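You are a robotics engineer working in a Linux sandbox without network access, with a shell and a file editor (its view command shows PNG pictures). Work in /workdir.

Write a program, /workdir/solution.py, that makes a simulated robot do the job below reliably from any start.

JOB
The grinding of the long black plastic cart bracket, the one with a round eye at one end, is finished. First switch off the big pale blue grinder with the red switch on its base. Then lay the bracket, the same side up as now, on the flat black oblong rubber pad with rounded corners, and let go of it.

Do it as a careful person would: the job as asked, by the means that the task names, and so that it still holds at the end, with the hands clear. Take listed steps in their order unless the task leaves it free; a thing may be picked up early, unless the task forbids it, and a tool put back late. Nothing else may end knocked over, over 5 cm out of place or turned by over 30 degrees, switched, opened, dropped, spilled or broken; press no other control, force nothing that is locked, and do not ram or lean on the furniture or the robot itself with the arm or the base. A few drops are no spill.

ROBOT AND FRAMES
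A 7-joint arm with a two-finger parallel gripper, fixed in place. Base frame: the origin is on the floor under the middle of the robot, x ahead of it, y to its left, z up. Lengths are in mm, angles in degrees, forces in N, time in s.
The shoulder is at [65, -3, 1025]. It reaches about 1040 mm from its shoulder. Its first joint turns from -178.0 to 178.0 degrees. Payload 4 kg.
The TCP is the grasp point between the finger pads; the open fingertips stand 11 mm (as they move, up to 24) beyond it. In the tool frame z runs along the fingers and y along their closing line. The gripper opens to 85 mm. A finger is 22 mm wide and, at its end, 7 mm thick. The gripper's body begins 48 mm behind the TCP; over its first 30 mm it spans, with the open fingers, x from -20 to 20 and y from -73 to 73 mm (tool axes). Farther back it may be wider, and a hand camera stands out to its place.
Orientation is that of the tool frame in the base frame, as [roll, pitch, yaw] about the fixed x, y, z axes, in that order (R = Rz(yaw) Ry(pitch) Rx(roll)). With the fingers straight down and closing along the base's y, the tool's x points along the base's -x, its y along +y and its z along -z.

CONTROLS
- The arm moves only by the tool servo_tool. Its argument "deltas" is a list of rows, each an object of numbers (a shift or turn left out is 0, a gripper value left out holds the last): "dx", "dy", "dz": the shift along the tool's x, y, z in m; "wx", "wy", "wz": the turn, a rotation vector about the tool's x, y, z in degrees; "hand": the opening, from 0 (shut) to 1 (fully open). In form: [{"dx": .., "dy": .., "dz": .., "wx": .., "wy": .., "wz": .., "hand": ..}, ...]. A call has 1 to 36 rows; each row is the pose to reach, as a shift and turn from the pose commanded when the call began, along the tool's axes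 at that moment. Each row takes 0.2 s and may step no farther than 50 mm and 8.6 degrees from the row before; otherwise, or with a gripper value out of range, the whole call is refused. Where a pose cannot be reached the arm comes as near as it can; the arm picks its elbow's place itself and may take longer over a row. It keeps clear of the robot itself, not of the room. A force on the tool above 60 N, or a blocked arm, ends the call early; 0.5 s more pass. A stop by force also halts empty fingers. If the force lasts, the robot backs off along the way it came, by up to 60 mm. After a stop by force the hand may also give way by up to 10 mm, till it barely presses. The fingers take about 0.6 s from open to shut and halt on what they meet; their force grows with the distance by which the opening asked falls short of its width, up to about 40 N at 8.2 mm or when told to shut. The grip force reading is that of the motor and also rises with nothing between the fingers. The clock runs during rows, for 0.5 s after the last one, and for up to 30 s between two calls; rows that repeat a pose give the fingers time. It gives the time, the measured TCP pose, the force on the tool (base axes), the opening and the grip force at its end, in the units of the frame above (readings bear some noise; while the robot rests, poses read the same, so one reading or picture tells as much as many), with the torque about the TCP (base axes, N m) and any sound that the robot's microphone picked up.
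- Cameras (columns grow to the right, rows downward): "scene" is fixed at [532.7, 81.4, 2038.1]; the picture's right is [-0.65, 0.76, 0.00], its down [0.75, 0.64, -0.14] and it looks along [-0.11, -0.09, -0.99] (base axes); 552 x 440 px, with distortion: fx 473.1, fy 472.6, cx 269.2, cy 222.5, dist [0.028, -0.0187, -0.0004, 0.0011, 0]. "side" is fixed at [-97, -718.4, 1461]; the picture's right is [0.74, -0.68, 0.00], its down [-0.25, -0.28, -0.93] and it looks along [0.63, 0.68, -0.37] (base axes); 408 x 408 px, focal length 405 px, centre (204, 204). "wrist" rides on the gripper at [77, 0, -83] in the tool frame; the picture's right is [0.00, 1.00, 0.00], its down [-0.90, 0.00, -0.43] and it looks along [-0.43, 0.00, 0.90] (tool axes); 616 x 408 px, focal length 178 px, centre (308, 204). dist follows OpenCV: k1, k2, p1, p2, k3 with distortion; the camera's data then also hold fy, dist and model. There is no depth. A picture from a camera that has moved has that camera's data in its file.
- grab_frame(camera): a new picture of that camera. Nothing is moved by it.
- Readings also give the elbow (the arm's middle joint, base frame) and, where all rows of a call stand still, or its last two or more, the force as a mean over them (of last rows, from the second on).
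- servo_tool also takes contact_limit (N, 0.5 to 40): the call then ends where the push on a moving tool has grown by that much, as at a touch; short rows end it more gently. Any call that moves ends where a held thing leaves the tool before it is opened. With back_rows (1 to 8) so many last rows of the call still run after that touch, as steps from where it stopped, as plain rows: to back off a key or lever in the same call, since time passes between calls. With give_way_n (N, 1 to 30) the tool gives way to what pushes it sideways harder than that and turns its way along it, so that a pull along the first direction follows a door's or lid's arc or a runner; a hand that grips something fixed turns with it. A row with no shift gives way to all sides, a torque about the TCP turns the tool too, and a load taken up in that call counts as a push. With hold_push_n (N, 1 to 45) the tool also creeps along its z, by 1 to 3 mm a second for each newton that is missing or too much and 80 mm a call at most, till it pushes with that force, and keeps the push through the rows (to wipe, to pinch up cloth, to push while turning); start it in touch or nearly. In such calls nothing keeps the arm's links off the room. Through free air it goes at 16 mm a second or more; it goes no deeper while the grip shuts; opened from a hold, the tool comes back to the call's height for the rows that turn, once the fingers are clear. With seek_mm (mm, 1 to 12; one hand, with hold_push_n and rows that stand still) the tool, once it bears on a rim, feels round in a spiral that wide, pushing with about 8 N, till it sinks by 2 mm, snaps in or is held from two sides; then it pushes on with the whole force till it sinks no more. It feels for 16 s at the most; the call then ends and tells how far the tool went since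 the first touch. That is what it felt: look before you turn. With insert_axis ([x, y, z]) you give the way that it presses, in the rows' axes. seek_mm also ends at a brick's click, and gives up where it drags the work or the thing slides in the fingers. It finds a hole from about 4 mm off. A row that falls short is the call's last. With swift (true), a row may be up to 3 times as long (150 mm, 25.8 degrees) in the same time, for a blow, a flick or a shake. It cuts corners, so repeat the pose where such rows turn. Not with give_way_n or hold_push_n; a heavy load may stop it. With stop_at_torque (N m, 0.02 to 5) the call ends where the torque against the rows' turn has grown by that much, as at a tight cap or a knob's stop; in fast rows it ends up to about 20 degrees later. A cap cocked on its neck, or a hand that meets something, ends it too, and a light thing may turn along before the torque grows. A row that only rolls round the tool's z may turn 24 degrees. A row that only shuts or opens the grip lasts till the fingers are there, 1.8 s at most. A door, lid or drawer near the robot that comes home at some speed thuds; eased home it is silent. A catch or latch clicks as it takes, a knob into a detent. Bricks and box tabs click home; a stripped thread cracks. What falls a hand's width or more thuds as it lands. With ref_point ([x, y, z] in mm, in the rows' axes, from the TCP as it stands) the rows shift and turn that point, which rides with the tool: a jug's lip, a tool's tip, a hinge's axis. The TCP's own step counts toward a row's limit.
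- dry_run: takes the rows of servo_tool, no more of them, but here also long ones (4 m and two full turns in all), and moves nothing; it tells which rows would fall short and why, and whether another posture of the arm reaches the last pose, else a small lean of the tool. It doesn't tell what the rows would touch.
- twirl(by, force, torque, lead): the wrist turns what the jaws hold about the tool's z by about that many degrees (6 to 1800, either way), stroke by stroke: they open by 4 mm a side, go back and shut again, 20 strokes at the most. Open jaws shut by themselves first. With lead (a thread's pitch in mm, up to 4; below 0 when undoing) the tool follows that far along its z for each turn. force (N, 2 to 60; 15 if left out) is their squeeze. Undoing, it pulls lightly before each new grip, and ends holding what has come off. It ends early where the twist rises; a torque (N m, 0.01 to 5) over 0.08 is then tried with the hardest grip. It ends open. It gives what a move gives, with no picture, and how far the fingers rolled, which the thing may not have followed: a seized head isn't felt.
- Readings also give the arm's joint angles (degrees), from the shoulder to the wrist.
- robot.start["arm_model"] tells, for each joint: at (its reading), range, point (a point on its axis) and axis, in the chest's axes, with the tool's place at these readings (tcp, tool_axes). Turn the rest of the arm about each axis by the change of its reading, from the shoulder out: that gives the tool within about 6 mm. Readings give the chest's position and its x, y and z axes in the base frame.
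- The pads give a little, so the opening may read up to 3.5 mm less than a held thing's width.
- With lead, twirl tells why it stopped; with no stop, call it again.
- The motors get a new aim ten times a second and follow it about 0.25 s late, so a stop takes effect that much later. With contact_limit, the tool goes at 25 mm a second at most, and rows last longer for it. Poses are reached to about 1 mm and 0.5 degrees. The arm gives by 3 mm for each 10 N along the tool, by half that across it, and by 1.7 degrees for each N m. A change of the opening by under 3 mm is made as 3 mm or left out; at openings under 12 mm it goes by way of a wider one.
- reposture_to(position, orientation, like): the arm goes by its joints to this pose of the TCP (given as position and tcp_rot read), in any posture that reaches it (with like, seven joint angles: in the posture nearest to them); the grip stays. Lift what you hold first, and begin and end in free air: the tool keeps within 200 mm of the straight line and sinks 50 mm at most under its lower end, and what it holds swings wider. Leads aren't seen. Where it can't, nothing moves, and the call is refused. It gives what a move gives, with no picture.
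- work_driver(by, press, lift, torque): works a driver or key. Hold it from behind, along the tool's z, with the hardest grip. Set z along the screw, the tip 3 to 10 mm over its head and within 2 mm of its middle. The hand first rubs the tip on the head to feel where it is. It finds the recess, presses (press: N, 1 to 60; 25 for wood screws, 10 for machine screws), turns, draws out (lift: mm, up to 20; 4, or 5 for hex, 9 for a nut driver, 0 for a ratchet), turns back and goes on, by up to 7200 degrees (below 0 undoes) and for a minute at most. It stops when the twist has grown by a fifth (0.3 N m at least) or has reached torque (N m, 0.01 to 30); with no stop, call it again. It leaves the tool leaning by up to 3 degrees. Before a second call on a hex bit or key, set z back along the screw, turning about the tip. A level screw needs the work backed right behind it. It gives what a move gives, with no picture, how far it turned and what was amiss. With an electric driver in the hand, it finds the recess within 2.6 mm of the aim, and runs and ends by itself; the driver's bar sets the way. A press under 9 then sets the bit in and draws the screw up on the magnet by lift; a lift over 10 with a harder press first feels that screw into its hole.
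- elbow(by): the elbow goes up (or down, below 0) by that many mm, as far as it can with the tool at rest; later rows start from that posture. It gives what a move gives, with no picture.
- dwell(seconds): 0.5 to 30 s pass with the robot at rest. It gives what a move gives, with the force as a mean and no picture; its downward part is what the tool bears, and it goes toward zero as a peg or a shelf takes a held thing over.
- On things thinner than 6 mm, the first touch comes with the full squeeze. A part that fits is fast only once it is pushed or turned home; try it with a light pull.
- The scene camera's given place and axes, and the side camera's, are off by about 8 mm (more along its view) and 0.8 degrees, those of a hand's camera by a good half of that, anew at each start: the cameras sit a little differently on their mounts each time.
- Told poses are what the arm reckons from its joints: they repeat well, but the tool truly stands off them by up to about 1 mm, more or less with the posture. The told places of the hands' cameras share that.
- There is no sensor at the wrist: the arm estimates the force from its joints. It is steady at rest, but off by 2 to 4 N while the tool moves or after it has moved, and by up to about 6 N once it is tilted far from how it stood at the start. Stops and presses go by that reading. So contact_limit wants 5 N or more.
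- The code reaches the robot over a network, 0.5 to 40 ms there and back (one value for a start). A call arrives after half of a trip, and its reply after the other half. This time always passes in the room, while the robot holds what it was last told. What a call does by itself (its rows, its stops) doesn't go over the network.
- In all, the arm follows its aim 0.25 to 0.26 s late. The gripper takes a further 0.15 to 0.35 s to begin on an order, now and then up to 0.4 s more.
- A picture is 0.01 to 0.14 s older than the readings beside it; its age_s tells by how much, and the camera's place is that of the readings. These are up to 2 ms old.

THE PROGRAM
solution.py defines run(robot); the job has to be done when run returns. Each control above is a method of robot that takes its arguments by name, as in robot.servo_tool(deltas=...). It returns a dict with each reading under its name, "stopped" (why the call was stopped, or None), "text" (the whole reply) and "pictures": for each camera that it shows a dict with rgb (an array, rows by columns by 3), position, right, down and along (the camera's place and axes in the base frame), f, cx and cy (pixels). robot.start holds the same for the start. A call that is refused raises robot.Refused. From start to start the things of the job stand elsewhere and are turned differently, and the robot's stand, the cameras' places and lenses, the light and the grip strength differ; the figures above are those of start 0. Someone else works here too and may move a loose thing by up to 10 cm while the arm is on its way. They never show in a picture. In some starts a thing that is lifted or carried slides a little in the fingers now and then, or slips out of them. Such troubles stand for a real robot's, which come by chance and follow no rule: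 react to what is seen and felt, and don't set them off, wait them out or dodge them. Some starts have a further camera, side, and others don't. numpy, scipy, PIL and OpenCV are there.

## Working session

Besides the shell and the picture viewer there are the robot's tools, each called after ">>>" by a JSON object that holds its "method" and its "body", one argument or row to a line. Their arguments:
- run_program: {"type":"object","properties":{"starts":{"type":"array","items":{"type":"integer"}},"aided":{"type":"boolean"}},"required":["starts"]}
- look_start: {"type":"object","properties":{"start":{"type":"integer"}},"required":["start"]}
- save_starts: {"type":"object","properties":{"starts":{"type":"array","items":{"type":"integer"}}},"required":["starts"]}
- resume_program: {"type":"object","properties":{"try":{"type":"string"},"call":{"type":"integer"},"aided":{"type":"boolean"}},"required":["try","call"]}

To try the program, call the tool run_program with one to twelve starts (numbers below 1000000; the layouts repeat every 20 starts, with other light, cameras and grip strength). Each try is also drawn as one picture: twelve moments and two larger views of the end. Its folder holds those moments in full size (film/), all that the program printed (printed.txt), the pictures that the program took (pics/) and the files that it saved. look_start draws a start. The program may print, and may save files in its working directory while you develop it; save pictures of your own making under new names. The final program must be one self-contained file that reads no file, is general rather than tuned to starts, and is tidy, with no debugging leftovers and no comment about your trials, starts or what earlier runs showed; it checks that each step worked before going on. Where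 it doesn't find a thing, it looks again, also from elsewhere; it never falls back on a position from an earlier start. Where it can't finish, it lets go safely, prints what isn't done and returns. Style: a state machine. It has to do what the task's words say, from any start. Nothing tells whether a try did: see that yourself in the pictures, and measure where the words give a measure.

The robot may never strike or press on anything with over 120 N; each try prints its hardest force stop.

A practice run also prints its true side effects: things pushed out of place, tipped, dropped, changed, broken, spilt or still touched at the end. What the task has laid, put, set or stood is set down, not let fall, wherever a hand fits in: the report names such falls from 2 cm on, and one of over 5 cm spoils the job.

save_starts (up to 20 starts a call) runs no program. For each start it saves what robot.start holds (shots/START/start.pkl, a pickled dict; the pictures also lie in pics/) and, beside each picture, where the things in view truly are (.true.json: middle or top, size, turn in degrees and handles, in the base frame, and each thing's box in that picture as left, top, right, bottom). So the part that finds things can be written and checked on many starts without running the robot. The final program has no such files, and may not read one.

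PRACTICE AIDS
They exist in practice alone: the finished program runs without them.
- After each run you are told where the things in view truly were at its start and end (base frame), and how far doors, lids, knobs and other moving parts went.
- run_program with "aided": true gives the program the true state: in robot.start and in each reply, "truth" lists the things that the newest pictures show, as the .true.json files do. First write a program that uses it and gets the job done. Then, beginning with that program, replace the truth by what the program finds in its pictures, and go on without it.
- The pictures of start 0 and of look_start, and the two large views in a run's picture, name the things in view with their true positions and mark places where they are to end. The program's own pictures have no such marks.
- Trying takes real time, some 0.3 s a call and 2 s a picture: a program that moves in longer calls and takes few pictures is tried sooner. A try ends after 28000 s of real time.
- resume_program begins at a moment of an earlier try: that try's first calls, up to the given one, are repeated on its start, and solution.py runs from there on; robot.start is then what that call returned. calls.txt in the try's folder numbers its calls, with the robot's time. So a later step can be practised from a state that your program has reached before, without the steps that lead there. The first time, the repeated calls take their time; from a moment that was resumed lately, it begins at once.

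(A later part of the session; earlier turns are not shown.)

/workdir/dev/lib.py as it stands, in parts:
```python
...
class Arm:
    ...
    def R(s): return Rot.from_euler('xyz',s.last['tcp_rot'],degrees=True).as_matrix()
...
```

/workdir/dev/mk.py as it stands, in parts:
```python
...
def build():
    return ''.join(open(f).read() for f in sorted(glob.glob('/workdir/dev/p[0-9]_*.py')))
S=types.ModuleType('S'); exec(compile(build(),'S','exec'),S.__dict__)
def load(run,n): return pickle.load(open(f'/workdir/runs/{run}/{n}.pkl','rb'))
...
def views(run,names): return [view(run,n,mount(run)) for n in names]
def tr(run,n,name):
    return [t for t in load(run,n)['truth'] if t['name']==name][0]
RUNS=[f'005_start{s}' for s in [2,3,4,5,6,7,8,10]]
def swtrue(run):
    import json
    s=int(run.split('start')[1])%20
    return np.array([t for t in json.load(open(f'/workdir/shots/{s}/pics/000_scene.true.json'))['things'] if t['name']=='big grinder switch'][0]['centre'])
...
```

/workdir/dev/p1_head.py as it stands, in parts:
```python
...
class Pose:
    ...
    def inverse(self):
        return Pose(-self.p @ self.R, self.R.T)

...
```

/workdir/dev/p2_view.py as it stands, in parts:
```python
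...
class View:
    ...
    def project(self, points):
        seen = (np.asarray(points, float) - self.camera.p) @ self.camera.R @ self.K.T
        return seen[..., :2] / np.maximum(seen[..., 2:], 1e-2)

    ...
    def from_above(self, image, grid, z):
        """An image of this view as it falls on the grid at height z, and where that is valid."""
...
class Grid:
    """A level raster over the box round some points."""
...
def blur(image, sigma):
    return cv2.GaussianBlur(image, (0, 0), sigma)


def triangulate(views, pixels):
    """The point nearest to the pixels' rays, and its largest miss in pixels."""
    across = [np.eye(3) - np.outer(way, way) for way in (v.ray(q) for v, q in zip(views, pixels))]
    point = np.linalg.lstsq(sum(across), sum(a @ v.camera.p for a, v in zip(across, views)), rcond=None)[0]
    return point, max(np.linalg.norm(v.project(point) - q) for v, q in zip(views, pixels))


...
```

```bash
cd /workdir; cat dev/lib.py dev/ex4.py; cat dev/t1.py; cat dev/mont.py dev/lg.py
```

```text
import numpy as np, cv2, pickle
from scipy.spatial.transform import Rotation as Rot

def frame(z, y):
    z=np.array(z,float); z/=np.linalg.norm(z); y=np.array(y,float); y-=z*(y@z); y/=np.linalg.norm(y)
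    return np.column_stack([np.cross(y,z),y,z])
def rz(a): return Rot.from_euler('z',a,degrees=True).as_matrix()
def ry(a): return Rot.from_euler('y',a,degrees=True).as_matrix()
def rx(a): return Rot.from_euler('x',a,degrees=True).as_matrix()
DOWN=frame([0,0,-1],[0,1,0])
class Arm:
    def __init__(s,robot):
        s.r=robot; s.last=robot.start; s.n=0
    @property
    def p(s): return np.array(s.last['position'],float)
    @property
    def R(s): return Rot.from_euler('xyz',s.last['tcp_rot'],degrees=True).as_matrix()
    def rows(s,way,step=40,turn=7.5,hand=None):
        p0,R0=s.p,s.R; p,R=p0,R0; rows=[]
        for q,Q in way:
            q=np.array(q,float); Q=R if Q is None else Q
            v=Rot.from_matrix(R.T@Q).as_rotvec()
            n=int(max(1,np.ceil(np.linalg.norm(q-p)/step),np.ceil(np.degrees(np.linalg.norm(v))/turn)))
            for i in range(1,n+1):
                d=R0.T@(p+(q-p)*i/n-p0)/1000
                w=Rot.from_matrix(R0.T@R@Rot.from_rotvec(v*i/n).as_matrix()).as_rotvec(degrees=True)
                row=dict(zip(['dx','dy','dz','wx','wy','wz'],map(float,[*d,*w])))
                if hand is not None: row['hand']=hand
                rows.append(row)
            p,R=q,Q
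        return rows
    def go(s,q,Q=None,step=40,turn=7.5,hand=None,**k):
        while True:
            rows=s.rows([(q,Q)],step,turn,hand)
            s.last=s.r.servo_tool(deltas=rows[:36],**k)
            s.log()
            if len(rows)<=36 or s.last['stopped']: return s.last
    def hand(s,h):
        s.last=s.r.servo_tool(deltas=[{'hand':h}]*3); s.log(); return s.last
    def log(s):
        l=s.last
        open('log.txt','a').write(' '.join(str(l.get(k)) for k in ['t','position','tcp_rot','wrist_force','moment','gripper_width','grip_force','joint angles','stopped'])+str([x for x in l['text'].split('\n') if x.split(':')[0] not in ('t','position','tcp_rot','wrist_force','moment','gripper_width','grip_force','joint angles','elbow','chest position','chest axes') and not x.startswith('joints allow')])+'\n')
    def note(s,*x): open('log.txt','a').write('# '+' '.join(map(str,x))+'\n')
    def roll(s,tot):
        n=int(np.ceil(abs(tot)/22.5))
        s.last=s.r.servo_tool(deltas=[{'wz':-tot*(i+1)/n} for i in range(n)]); s.log()
    def snap(s,name,cam='wrist'):
        r=s.r.grab_frame(camera=cam); pic=r['pictures'][cam]
        pickle.dump(dict(pic=pic,p=s.p,R=s.R,truth=r.get('truth'),w=s.last['gripper_width']),open(f'{name}.pkl','wb'))
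        return pic
def true(r,name):
    return [t for t in r['truth'] if t['name']==name][0]
CAM=np.array([77,0,-84.])
def at_cam(a,c,R,**k): return a.go(np.array(c)-R@CAM,R,**k)
def unwind(a):
    j=a.last['joint angles'][6]
    p=a.p; q=p.copy(); r=np.hypot(p[0],p[1]); q[0]=min(p[0],320); q[2]=max(p[2],1230)
    a.go(q)
    tot=270 if j<0 else -90
    n=int(abs(tot)/22.5)
    a.last=a.r.servo_tool(deltas=[{'wz':-tot*(i+1)/n} for i in range(n)]); a.log()
def run(robot):
    a=Arm(robot)
    T={}
    def upd(r):
        for t in r.get('truth') or []: T[t['name']]=t
    def snap(n,cam='wrist'):
        a.snap(n,cam); d=pickle.load(open(n+'.pkl','rb')); upd(d)
        a.note(n,[(t['name'][:8],t['centre'],t.get('yaw'),t.get('tilt')) for t in d['truth'] if t['name'] in ('cracked cart bracket','rubber pad')])
    upd(robot.start); C=lambda n: np.array(T[n]['centre'])
    sw=C('big grinder switch')
    unwind(a)
    G=rz(-90)@DOWN
    a.go([320,200,1230],G)
    at_cam(a,[220,200,1200],ry(-38)@DOWN); snap('s0')
    at_cam(a,[220,300,1200],ry(-38)@DOWN); snap('s1')
    c=sw+[-230,0,130]; R=ry(-38)@DOWN; al=R@np.array([-.43,0,.903])
    at_cam(a,c,R); snap('c0')
    at_cam(a,c+[0,50,0],R); snap('c1')
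    at_cam(a,c,Rot.from_rotvec(al*np.radians(60)).as_matrix()@R); snap('c3')
    at_cam(a,c,rz(-35)@R); snap('c5')
    at_cam(a,sw+[-170,-30,80],R); snap('w0')
    at_cam(a,sw+[-170,70,80],R); snap('w1')
    P=ry(-25)@DOWN; tip=lambda t: t-24.5*P[:,2]
    a.go(tip(sw+[-60,0,40]),P,hand=0)
    a.go(tip(sw+[-14,0,22]),P); a.note('press')
    a.go(tip(sw+[-14,0,-9]),P,contact_limit=15)
    a.go(tip(sw+[-20,0,25]),P); a.go(tip(sw+[-60,0,40]),P)
    at_cam(a,sw+[-170,-30,80],R,hand=1); snap('x0')
    at_cam(a,sw+[-170,70,80],R); snap('x1')
    a.go(sw+[-230,0,220],rz(-45)@DOWN)
    a.roll(-225)
    H=rx(-30)@rz(90)@DOWN; br=sw+[-48,-204,101]
    at_cam(a,br+[-100,60,190],H); snap('b0')
    at_cam(a,br+[-30,70,190],H); snap('b1')
    at_cam(a,br+[-40,10,200],H); snap('b2')
    at_cam(a,sw+[-60,-420,280],H); snap('p0')
    at_cam(a,sw+[30,-490,270],H); snap('p1')
    at_cam(a,sw+[-60,-580,270],H); snap('p2')
    at_cam(a,sw+[20,-600,260],H); snap('p3')
    at_cam(a,sw+[-90,-420,280],H)
    at_cam(a,br+[-40,40,200],H); snap('b3')
    br=C('cracked cart bracket')
    g=br+[0,24,9]
    a.go(g-60*H[:,2],H,hand=55/85); snap('b4')
    a.note('grasp')
    a.go(g,H,contact_limit=8)
    a.hand(0); snap('g0')
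    a.go(g+[0,0,12],H); snap('g1')
    H2=ry(-20)@H
    a.go(g+[-5,0,15],H2)
    a.go(g+[-5,-190,15],H2); snap('g2')
    a.go(sw+[10,-420,60],H); snap('g3')
    pad=C('rubber pad')
    a.go(pad+[-30,110,110],H); snap('g4')
    pad=C('rubber pad')
    a.go(pad+[20,100,100],H); snap('g5')
    pad=C('rubber pad'); d=pad-sw
    Y=rz(-20 if d[1]<-605 and d[0]>0 else 0); H=Y@H
    q=pad+Y@[0,24,8+28]
    a.go(q+[0,0,15],H); snap('g6')
    a.note('down')
    a.go(q+[0,0,-8],H,contact_limit=6)
    a.hand(60/85)
    a.go(q-90*H[:,2],H); a.hand(1); snap('e0')
    at_cam(a,pad+[-60,80,260],H); snap('e1')
    at_cam(a,pad+[0,90,250],H); snap('e2')
from mk import *
for run in RUNS+['003_start0','003_start9','004_start1']:
    a,b=view(run,'s0'),view(run,'s1'); sw=swtrue(run)
    print(run,mount(run))
    for t in S.red_things(a,b):
        if t.place[2]>700 and t.place[0]<1000: print('   ',(t.place-sw).round(),round(t.area),round(S.pale_blue_share(a,t.place),2),round(S.pale_blue_share(b,t.place),2),end=';')
    print()
    for names in (['w0','w1'],['x0','x1'],['c0','c1']):
        if run[:3]=='003' and names[0]=='x0': continue
        V=views(run,names)
        print('     ',names,[((t.place-sw).round(1),round(t.area)) for t in S.red_things(*V) if np.linalg.norm(t.place-sw)<40],end='')
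    print()
ims=[]
for run,n in [('005_start4','p1'),('005_start8','p1'),('005_start4','g3'),('005_start8','b4')]:
    v=views(run,[n])[0]; im=((v.rgb[:,:,::-1]/255.)**0.6*255).astype(np.uint8).copy()
    cs,_=cv2.findContours(v.free,cv2.RETR_LIST,cv2.CHAIN_APPROX_NONE); cv2.drawContours(im,cs,-1,(0,255,0),1); ims.append(im[200:])
cv2.imwrite('/workdir/pics/a.png',np.vstack([np.hstack(ims[:2]),np.hstack(ims[2:])]))
import sys,pickle,cv2,numpy as np
def mont(files,out,cols=2,sc=1.0,g=0.7):
    ims=[]
    for f in files:
        im=pickle.load(open(f,'rb'))['pic']['rgb'][:,:,::-1] if f.endswith('pkl') else cv2.imread(f)
        im=((im/255.)**g*255).astype(np.uint8)
        im=cv2.resize(im,(int(616*sc),int(408*sc)),interpolation=cv2.INTER_CUBIC)
        cv2.putText(im,f.split('/')[-1],(5,20),0,0.6,(0,255,255),2); ims.append(im)
    while len(ims)%cols: ims.append(ims[0]*0)
    cv2.imwrite(out,np.vstack([np.hstack(ims[i:i+cols]) for i in range(0,len(ims),cols)]))
if __name__=='__main__':
    mont(sys.argv[4:],sys.argv[1],int(sys.argv[2]),float(sys.argv[3]))
import sys,re
for run in sys.argv[2:]:
    print('==',run); on=False
    for l in open(f'/workdir/runs/{run}/log.txt'):
        if l.startswith('# '+sys.argv[1]): on=True
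        if not on: continue
        if l[0]=='#': print(l.strip()[:130]); continue
        g=re.match(r'(\S+) (\[.*?\]) (\[.*?\]) (\[.*?\]) (\[.*?\]) (\S+) (\S+) (\[.*?\]) (.*)',l)
        print(g[1],g[2],g[4],g[6],g[7],g[9][:220].replace('None[]',''))
```

```bash
cd /workdir; R=runs/005_start4; python3 dev/mont.py pics/a.png 3 0.85 $R/s0.pkl $R/c0.pkl $R/w0.pkl $R/b0.pkl $R/b1.pkl $R/b4.pkl $R/p0.pkl $R/p1.pkl $R/p3.pkl $R/g3.pkl $R/g5.pkl $R/e2.pkl
```

```text
(no output)
```

View /workdir/pics/a.png

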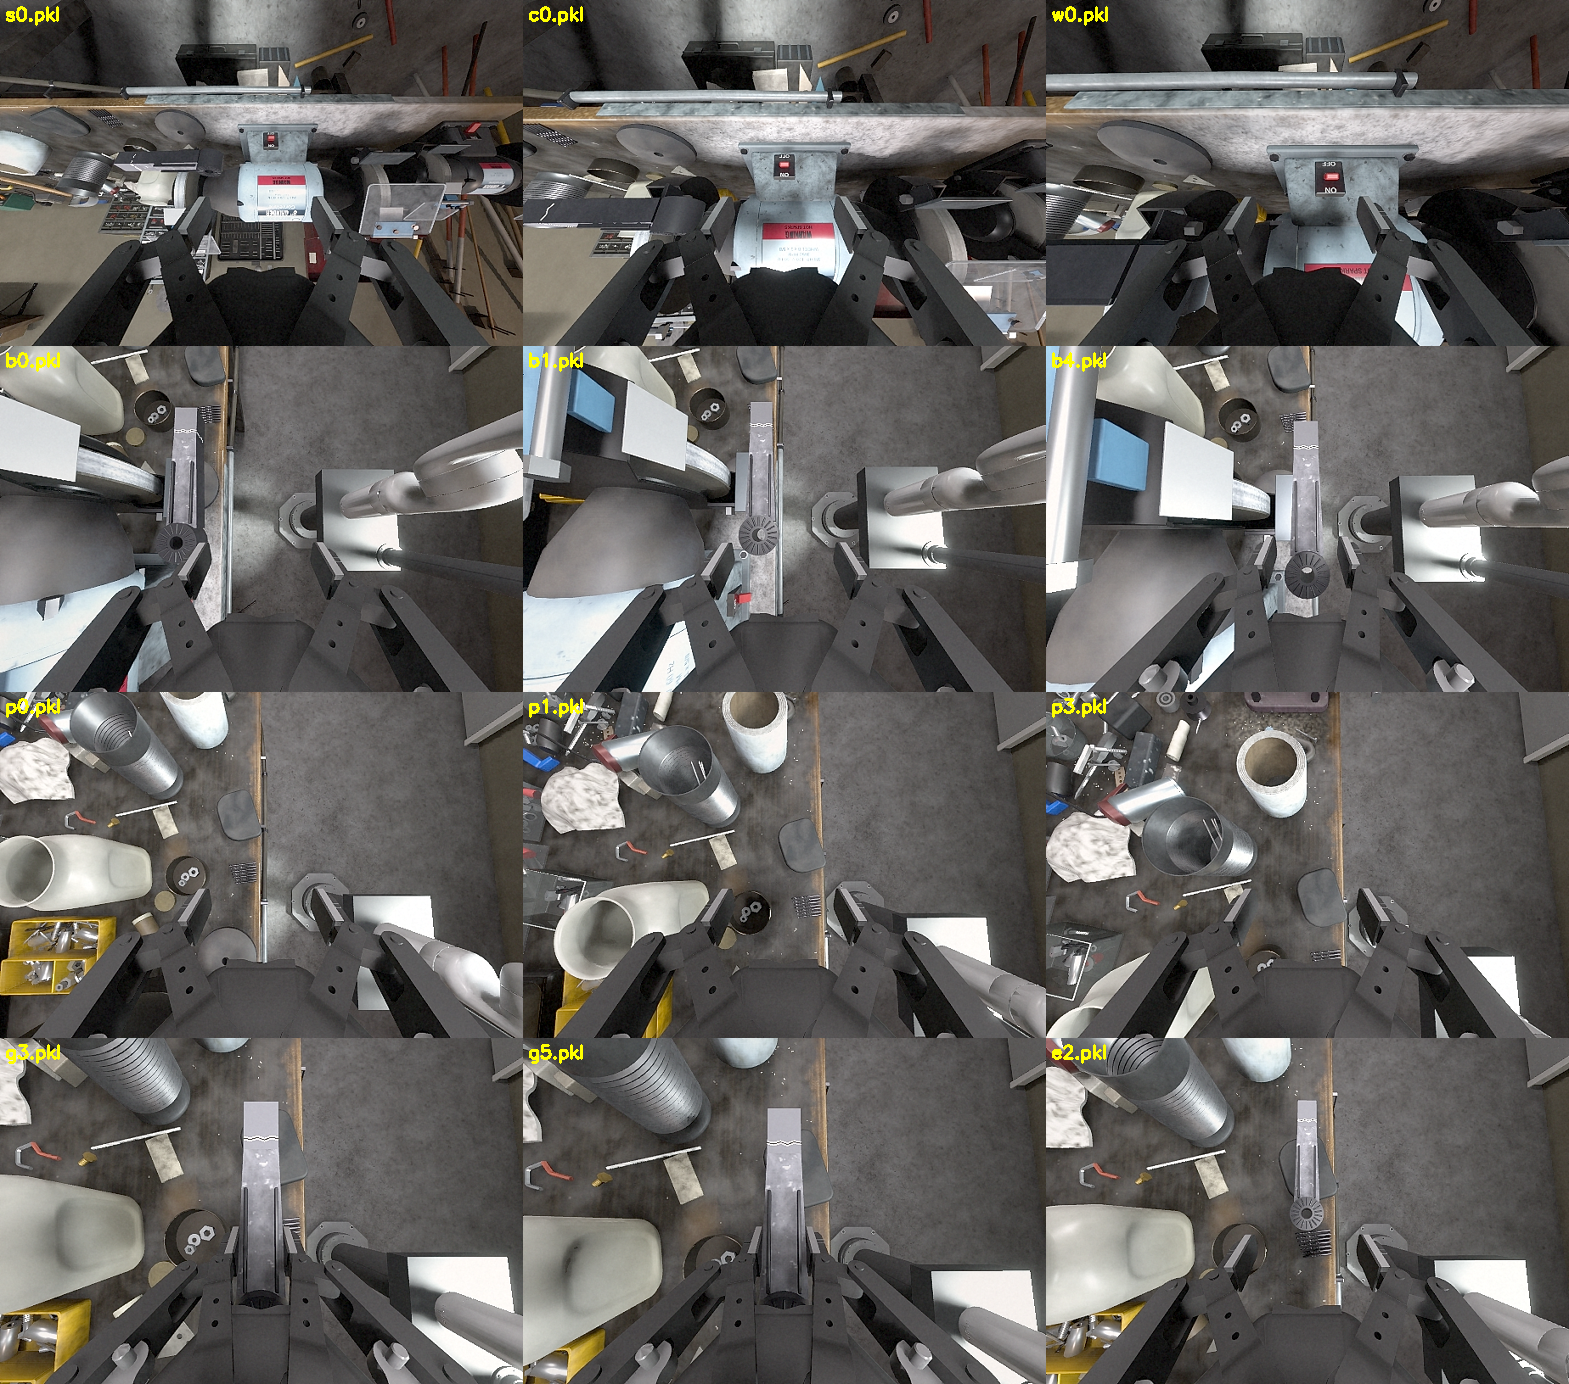

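View /workdir/start0/pics/000_scene.png

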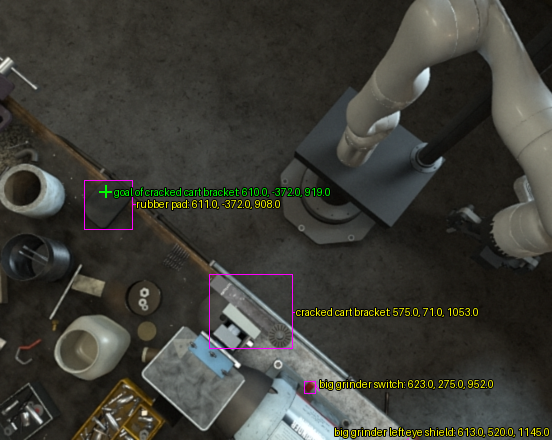

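```bash
cd /workdir/dev; cat > t2.py <<'E'
from mk import *
rows=[]
for run in RUNS:
    sw=swtrue(run); ims=[]
    for n in ['s0','s1','c0','c1','w0','w1','x0','x1']:
        v=views(run,[n])[0]; q=v.project(sw); u,w=np.round(q).astype(int)
        im=cv2.resize(v.rgb[w-18:w+19,u-18:u+19,::-1],None,fx=5,fy=5,interpolation=cv2.INTER_NEAREST)
        im=((im/255.)**0.7*255).astype(np.uint8)
        c=((q-[u-18,w-18]+0.5)*5).astype(int); cv2.circle(im,tuple(map(int,c)),2,(0,255,0),-1)
        ims.append(im)
    rows.append(np.hstack(ims))
cv2.imwrite('/workdir/pics/a.png',np.vstack(rows))
E
python3 t2.py; cat ../shots/0/pics/000_scene.true.json | python3 -c "
import json,sys
for t in json.load(sys.stdin)['things']: print(t)" | cut -c1-260
```

```text
{'name': 'big grinder switch', 'centre': [623.0, 275.0, 952.0], 'handles': [[617.0, 275.0, 955.0]], 'moves': 'turns', 'axis': [0.0, 1.0, 0.0], 'pivot': [634.0, 275.0, 947.0], 'now': 25.0, 'shut_open': [-25.0, 25.0], 'box': [304, 381, 315, 393]}
{'name': 'cracked cart bracket', 'centre': [575.0, 71.0, 1053.0], 'size': [202.0, 48.0, 38.0], 'yaw': -90.0, 'tilt': 0, 'foot_top_z': [1034.0, 1072.0], 'box': [209, 274, 292, 348]}
{'name': 'rubber pad', 'centre': [611.0, -372.0, 908.0], 'size': [87.0, 117.0, 16.0], 'yaw': -86.0, 'tilt': 0, 'foot_top_z': [900.0, 916.0], 'box': [84, 180, 132, 229]}
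{'name': 'big grinder left eye shield', 'centre': [613.0, 520.0, 1145.0], 'handles': [[577.0, 520.0, 1106.0]], 'moves': 'turns', 'axis': [0.0, 1.0, 0.0], 'pivot': [655.0, 520.0, 1184.0], 'now': -48.0, 'shut_open': [-48.0, 160.0], 'box': [402, 443, 415, 450]}
```

View /workdir/pics/a.png

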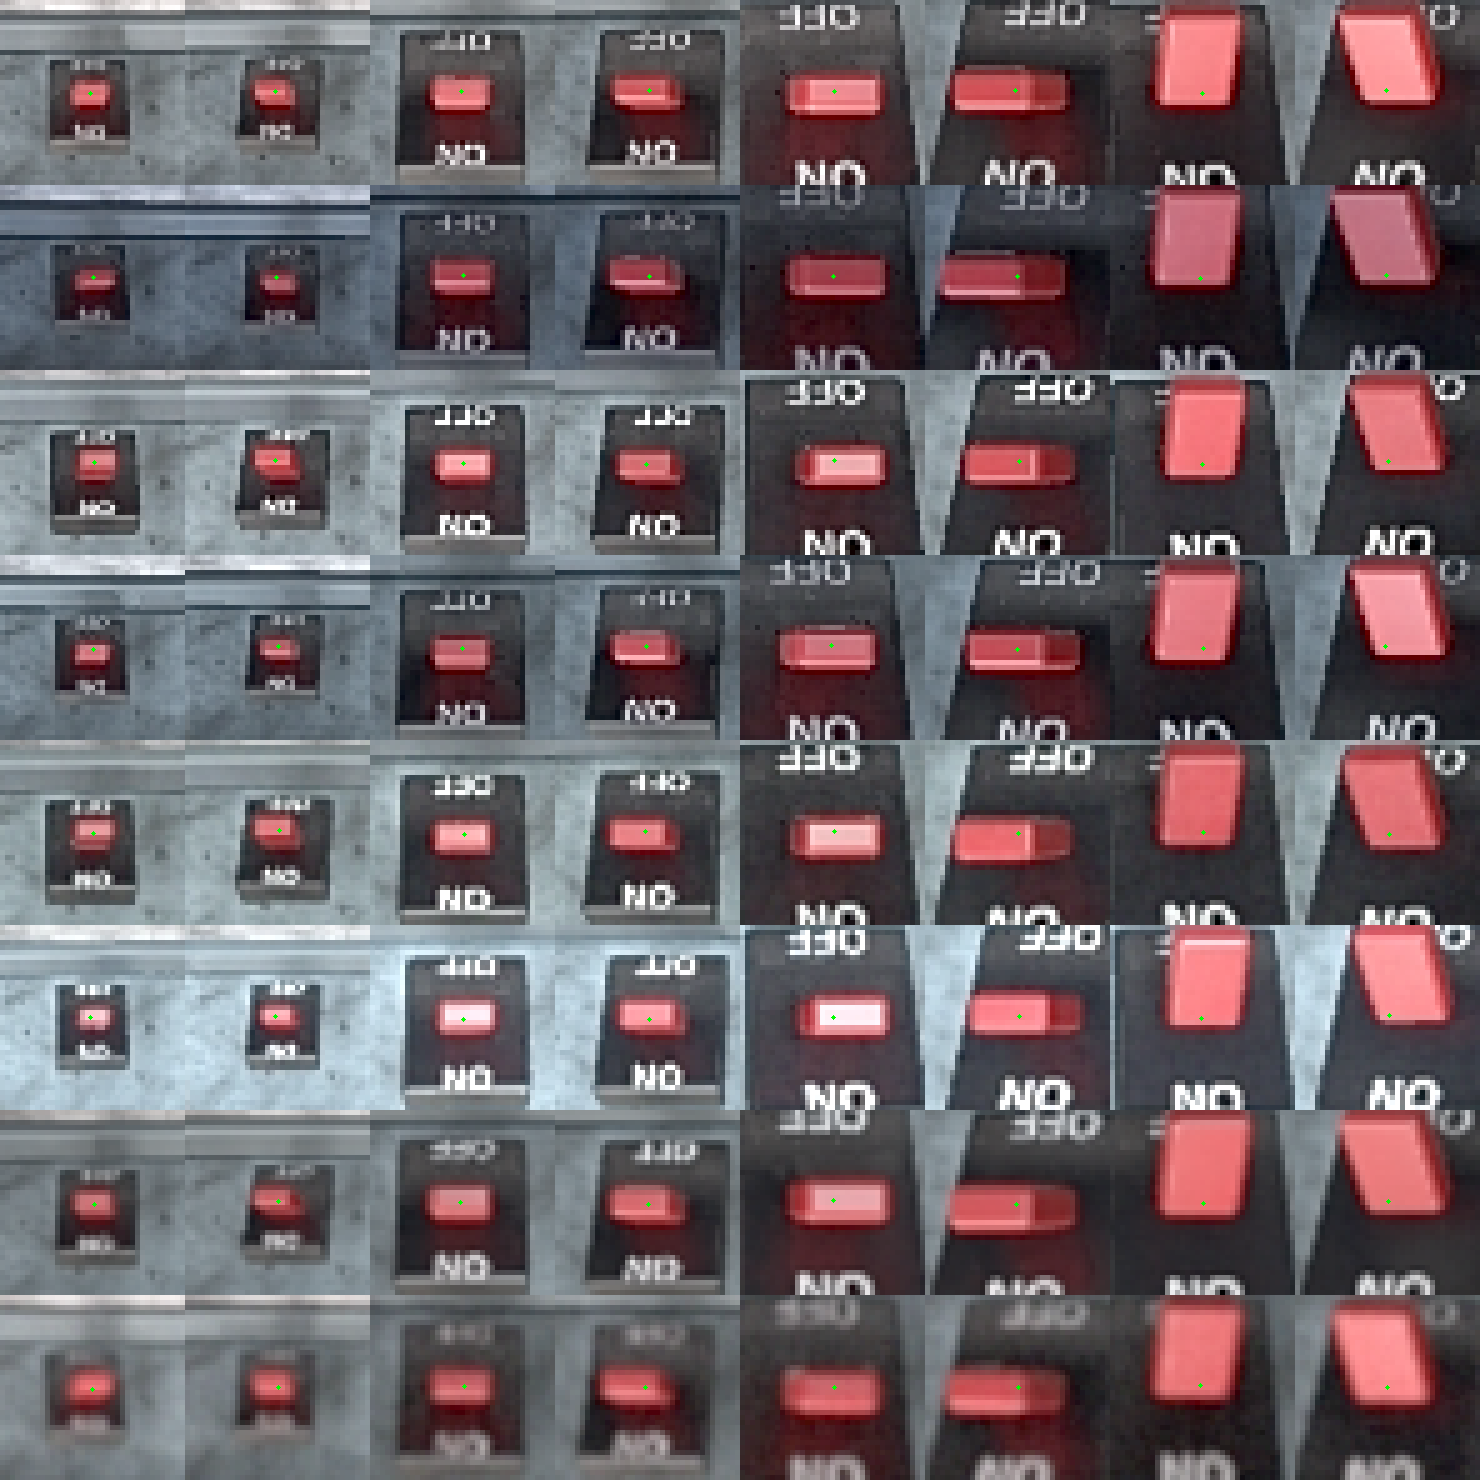

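```bash
cd /workdir/dev; cat > p3_switch.py <<'E'


# ---------------------------------------------------------------- the grinder and its switch

Spot = namedtuple('Spot', 'middle area')
RedThing = namedtuple('RedThing', 'place area')


def red_spots(view):
    """Red patches of a view; each is trimmed of the glow round it and filled where glare whitens it."""
    rgb = blur(view.rgb.astype(np.float32), 0.7)
    means = rgb[view.free > 0].mean(0)
    rgb *= means.mean() / means
    excess = rgb[..., 0] - rgb[..., 1:].max(2)
    red = (excess > 0.25 * (rgb[..., 0] + 25)) & (rgb[..., 1] < 0.3 * rgb[..., 0] + rgb[..., 2])
    count, labels, stats, _ = cv2.connectedComponentsWithStats(
        cv2.morphologyEx(red * view.free, cv2.MORPH_CLOSE, np.ones((3, 3))))
    spots = []
    for label in range(1, count):
        if stats[label, cv2.CC_STAT_AREA] >= 8:
            v, u = np.nonzero(labels == label)
            core = rgb[v, u, 0] > 0.55 * np.percentile(rgb[v, u, 0], 90)
            filled = cv2.fillConvexPoly(np.zeros_like(view.free), cv2.convexHull(np.column_stack([u, v])[core]), 1)
            pixels = cv2.findNonZero(filled)[:, 0]
            spots.append(Spot(pixels.mean(0), len(pixels)))
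    return spots


def red_things(first, second):
    """Red patches that both views show, with their places and their areas across the line of sight."""
    things = []
    for spots in product(red_spots(first), red_spots(second)):
        place, miss = triangulate((first, second), [spot.middle for spot in spots])
        areas = []
        for view, spot in zip((first, second), spots):
            seen = view.camera.inverse()(place)
            areas.append(spot.area * seen[2] ** 3 / np.linalg.norm(seen) / view.K[0, 0] ** 2)
        if miss < 2.5 and min(areas) > 0.45 * max(areas):
            things.append(RedThing(place, np.mean(areas)))
    return things


def pale_blue_share(view, place):
    """The share of pale blue paint round a place."""
    across = view.camera.R[:, :2] @ np.mgrid[-75:76:5, -75:76:5].reshape(2, -1)
    u, v = np.clip(np.round(view.project(place + across.T)), 0, np.array(view.size) - 1).astype(int).T
    scene = view.rgb[view.free > 0].astype(float)
    paint = view.rgb[v, u][view.free[v, u] > 0] / scene.mean(0)
    return np.sum((paint.mean(1) > 1.3) & (paint[:, 2] > 1.02 * paint[:, 0])) / max(len(paint), 300)
E
python3 t1.py 2>&1 | cut -c1-330
```

```text
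005_start2 [-1.04  2.14  0.24 -0.3   0.28  0.14]
    [-11. 524. -29.] 260 0.01 0.01;    [-7. -1. -0.] 190 0.71 0.67;    [ 14. 542.  71.] 500 0.18 0.19;    [ 14.  21. 108.] 2122 0.7 0.71;    [ 342. -700.   14.] 230 0.3 0.42;
      ['w0', 'w1'] [(array([-3.6, -0.4,  2.5]), 141)]      ['x0', 'x1'] [(array([-1.1, -0.5, -7.5]), 299)]      ['c0', 'c1'] [(array([-4.5, -0. ,  3.2]), 157)]
005_start3 [ 0.83  1.51  9.17  0.49 -0.1  -0.28]
    [-23. 520.  -7.] 245 0.01 0.01;    [-5.  1.  8.] 189 0.5 0.48;    [ -1. 535.  92.] 513 0.17 0.18;    [92. 22. 94.] 2434 0.41 0.39;    [-354.  -17.  238.] 1 0.13 0.24;
      ['w0', 'w1'] [(array([-8.1, -0.8,  4.5]), 140)]      ['x0', 'x1'] [(array([-3.4, -0.9, -7.3]), 293)]      ['c0', 'c1'] [(array([-3.8, -0.7,  2.8]), 159)]
005_start4 [ 0.63  1.43 -7.84 -0.04  0.06  0.08]
    [ -4. 522. -26.] 245 0.0 0.0;    [ 3. -0. -1.] 181 0.85 0.86;    [ 18. 538.  74.] 566 0.17 0.17;    [ 22.  22. 108.] 2214 0.81 0.82;    [ 382. -731.    5.] 338 0.17 0.28;    [ 298. -564.  105.] 139 0.22 0.32;
      ['w0', 'w1'] [(array([-8.1,  0.5,  5.2]), 116)]      ['x0', 'x1'] [(array([-0.9,  0.8, -8.6]), 319)]      ['c0', 'c1'] [(array([ 1.6,  0.3, -0.5]), 141)]
005_start5 [-2.85  2.01  6.86 -0.1  -0.11  0.17]
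    [ -8. 531. -25.] 259 0.01 0.01;    [-6.  3.  3.] 176 0.67 0.66;    [ 14. 547.  76.] 635 0.18 0.19;    [ 14.  25. 111.] 2061 0.67 0.69;    [ 281. -586.   98.] 142 0.25 0.25;
      ['w0', 'w1'] [(array([ 0.6, -0.5,  0.7]), 138)]      ['x0', 'x1'] [(array([  4.4,  -0.2, -10.3]), 292)]      ['c0', 'c1'] [(array([-2.5, -0.2,  2.7]), 139)]
005_start6 [ 1.35 -1.3   1.46  0.18  0.19  0.23]
    [ -9. 522. -23.] 255 0.01 0.0;    [-6. -3.  7.] 163 0.87 0.87;    [ 14. 539.  77.] 500 0.18 0.17;    [ 16.  19. 115.] 2177 0.82 0.82;    [ 358. -717.   24.] 305 0.17 0.27;
      ['w0', 'w1'] [(array([-9.5, -0.4,  5.7]), 109)]      ['x0', 'x1'] [(array([-1.6, -0.3, -7.7]), 323)]      ['c0', 'c1'] [(array([-5.7, -0.3,  4. ]), 132)]
005_start7 [ 0.63  0.46 -3.18 -0.16  0.42  0.15]
    [  2. 531. -34.] 285 0.01 0.0;    [-343.   64.  210.] 4 0.17 0.28;    [ 29. 553.  66.] 701 0.17 0.17;    [ 15.  21. 109.] 1987 0.86 0.87;    [ 273. -584.  103.] 134 0.14 0.16;
      ['w0', 'w1'] [(array([-7.9,  1.3,  3.4]), 131)]      ['x0', 'x1'] [(array([-2.4,  1.8, -9.7]), 352)]      ['c0', 'c1'] [(array([-0.5, -0.4, -0.6]), 149)]
005_start8 [ 2.47  0.57 12.18  0.46  0.05  0.05]
    [-23. 519. -14.] 300 0.02 0.02;    [-15.  -2.  11.] 191 0.8 0.8;    [  2. 539.  83.] 601 0.2 0.23;    [116.  18.  79.] 2708 0.8 0.85;    [ 350. -713.   27.] 269 0.24 0.42;    [ 264. -542.  116.] 93 0.12 0.34;
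      ['w0', 'w1'] [(array([-7.7,  0.4,  4.4]), 135)]      ['x0', 'x1'] [(array([-2.9,  0.1, -7.4]), 307)]      ['c0', 'c1'] [(array([-4.3,  0.1,  2.6]), 165)]
005_start10 [-0.99  0.75 -0.81  0.57 -0.2  -0.9 ]
    [-13. 518. -10.] 297 0.04 0.03;    [-297.   21.  207.] 7 0.15 0.18;    [-5.  1.  6.] 242 0.49 0.5;    [ 15. 542.  85.] 543 0.22 0.2;    [100.  21.  83.] 2605 0.45 0.49;    [ 278. -592.  101.] 111 0.25 0.16;
      ['w0', 'w1'] [(array([-8.1, -2.1,  5.2]), 149)]      ['x0', 'x1'] [(array([-3.9, -1. , -5.9]), 315)]      ['c0', 'c1'] [(array([-8.7, -1.3,  5.2]), 167)]
003_start0 [ 2.69 -2.95  7.97  0.6   0.16  0.48]
    [-11. 524. -17.] 289 0.06 0.06;    [ 1. -5.  8.] 150 0.76 0.77;    [ 16. 547.  82.] 637 0.25 0.26;    [ 67.  15. 104.] 2487 0.88 0.86;    [ 338. -704.   38.] 194 0.05 0.08;    [-357.  -19.  237.] 1 0.28 0.15;
      ['w0', 'w1'] [(array([-10.5,  -0.2,   4.9]), 103)]      ['c0', 'c1'] [(array([-6.8, -0.3,  2.9]), 127)]
003_start9 [ 4.84  0.21 -4.56 -0.11  0.05 -0.16]
    [ -5. 524. -27.] 318 0.07 0.11;    [-1. -5.  1.] 252 0.42 0.44;    [ 15. 535.  74.] 576 0.21 0.22;    [ 20.  17. 109.] 1996 0.52 0.52;    [ 368. -724.    6.] 163 0.13 0.24;    [ 302. -577.  102.] 87 0.08 0.23;
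      ['w0', 'w1'] [(array([-5.9,  0.2,  4.1]), 155)]      ['c0', 'c1'] [(array([-1.3, -0.2,  1.7]), 178)]
004_start1 [ 4.6  -1.12 -1.58  0.39 -0.03  0.11]
    [-11. 512. -17.] 261 0.0 0.0;    [-1. -5.  6.] 232 0.68 0.71;    [ 61. 610.  55.] 496 0.22 0.22;    [ 40.  17. 105.] 2205 0.65 0.72;    [ 340. -691.   27.] 212 0.23 0.31;    [ 299. -591.  110.] 107 0.22 0.23;
      ['w0', 'w1'] [(array([-5.6, -0.3,  3.9]), 148)]      ['x0', 'x1'] [(array([-1.5, -0.2, -7.9]), 297)]      ['c0', 'c1'] [(array([-3.2, -0.6,  2.4]), 155)]
```

```bash
cd /workdir/dev; cat > t3.py <<'E'
from mk import *
import mk
src=build()
for name,rep in [('ex.5','excess[v, u] > 0.5 * np.percentile(excess[v, u], 95)'),('ex.6','excess[v, u] > 0.6 * np.percentile(excess[v, u], 95)'),('ex.7','excess[v, u] > 0.7 * np.percentile(excess[v, u], 95)')]:
    exec(src.replace('rgb[v, u, 0] > 0.55 * np.percentile(rgb[v, u, 0], 90)',rep),S.__dict__)
    print(name)
    for names in (['w0','w1'],['c0','c1'],['w0','c0'],['x0','x1']):
        out=[]
        for run in RUNS+['003_start0','003_start9','004_start1']:
            sw=swtrue(run)
            if run[:3]=='003' and names[0]=='x0': continue
            out+=[np.append(t.place-sw,t.area) for t in S.red_things(*views(run,names)) if np.linalg.norm(t.place-sw)<40]
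        out=np.array(out); print(names,len(out),out.mean(0),out.min(0),out.max(0))
E
python3 t3.py
```

```text
ex.5
['w0', 'w1'] 11 [ -4.42   0.02   3.11 160.26] [ -7.62  -1.55   0.05 136.2 ] [  1.93   1.8    5.   181.95]
['c0', 'c1'] 11 [ -0.97  -0.53   1.48 172.12] [ -6.    -1.37  -1.84 141.38] [  4.31   0.29   4.32 197.63]
['w0', 'c0'] 11 [ -6.01  -0.39   4.18 158.88] [-12.2   -1.43   0.73 144.87] [  1.48   0.35   6.48 178.28]
['x0', 'x1'] 9 [ -0.72   0.03  -8.37 343.29] [ -3.35  -1.02 -10.69 325.61] [  5.1    1.94  -6.08 364.36]
ex.6
['w0', 'w1'] 11 [ -5.62  -0.21   3.68 134.83] [ -8.29  -1.93   1.   119.42] [  0.48   1.53   5.42 153.82]
['c0', 'c1'] 11 [ -2.59  -0.34   2.29 147.48] [ -6.91  -1.28  -1.83 123.25] [  3.73   0.04   4.68 164.5 ]
['w0', 'c0'] 11 [ -5.39  -0.26   3.9  141.92] [-12.55  -1.4    0.9  129.32] [  1.62   0.3    6.55 154.68]
['x0', 'x1'] 9 [ -0.8    0.07  -8.2  312.62] [ -3.56  -0.88 -10.79 296.41] [  5.04   1.75  -5.84 330.35]
ex.7
['w0', 'w1'] 11 [ -7.02  -0.51   4.33 108.43] [-9.19 -1.88  1.48 97.19] [ -0.67   1.28   6.14 120.56]
['c0', 'c1'] 10 [ -3.15  -0.4    2.84 117.6 ] [ -9.35  -0.81   0.83 107.12] [  0.81   0.11   6.22 129.01]
['w0', 'c0'] 11 [ -5.09  -0.29   3.89 114.98] [-9.71 -0.89  1.13 92.26] [  1.11   0.24   6.03 124.65]
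['x0', 'x1'] 9 [ -0.88   0.04  -8.01 283.47] [ -3.29  -1.12 -10.55 268.36] [  5.13   1.9   -5.98 303.17]
```

```bash
cd /workdir/dev; cat > t4.py <<'E'
from mk import *
rows=[]
for run in ['005_start4','005_start3','005_start8','005_start10']:
    ims=[]
    t=tr(run,'b3','cracked cart bracket'); c=np.array(t['centre'],float)
    for n,z in [('b4',9),('b4',19),('b2',9)]:
        v=views(run,[n])[0]
        g=S.Grid(np.array([c+[-30,-110,0],c+[30,110,0]]),0,0.33)
        im,ok=v.from_above(v.rgb,g,c[2]+z); im=((im[:,:,::-1]/255.)**0.6*255).astype(np.uint8).copy()
        P=lambda x,y:tuple(int(round(a)) for a in ((c[:2]+[x,y])-g.origin)/g.step)
        if z==9:
            for s in (-1,1):
                for y in range(-101,56,13): cv2.circle(im,P(s*(14+4*(y+101)/156),y),1,(0,255,0),-1)
                for y in range(-23,56,13): cv2.circle(im,P(s*11,y),1,(0,0,255),-1)
        else:
            for a in np.radians(np.arange(0,360,30)):
                for r in (8,24): cv2.circle(im,P(r*np.cos(a),77+r*np.sin(a)),1,(0,255,0),-1)
        ims.append(im)
    rows.append(np.hstack(ims))
cv2.imwrite('/workdir/pics/a.png',np.vstack([np.hstack(rows[:2]),np.hstack(rows[2:])]))
rows=[]
for run in RUNS:
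    t=tr(run,'p1','rubber pad'); c=np.array(t['centre'],float)
    g=S.Grid(c,80,0.5); acc=0;n=0
    for v in views(run,['p0','p1','p2','p3']):
        im,ok=v.from_above(v.gray,g,916); acc=acc+im*ok; n=n+ok
    im=acc/np.maximum(n,1); M=cv2.getRotationMatrix2D((160,160),t['yaw'],1); im=cv2.warpAffine(im,M,(321,321))
    m=np.median(im[130:190,130:190]); im=np.clip(128+(im-m)*900,0,255).astype(np.uint8); rows.append(im); print(t['yaw'],m)
cv2.imwrite('/workdir/pics/b.png',np.vstack([np.hstack(rows[:4]),np.hstack(rows[4:])]))
E
python3 t4.py
```

```text
-19.0 0.52485853
-172.0 0.49031526
19.0 0.5346191
-98.0 0.5617541
-178.0 0.4517329
65.0 0.5169661
-24.0 0.5137798
110.0 0.5381483
```

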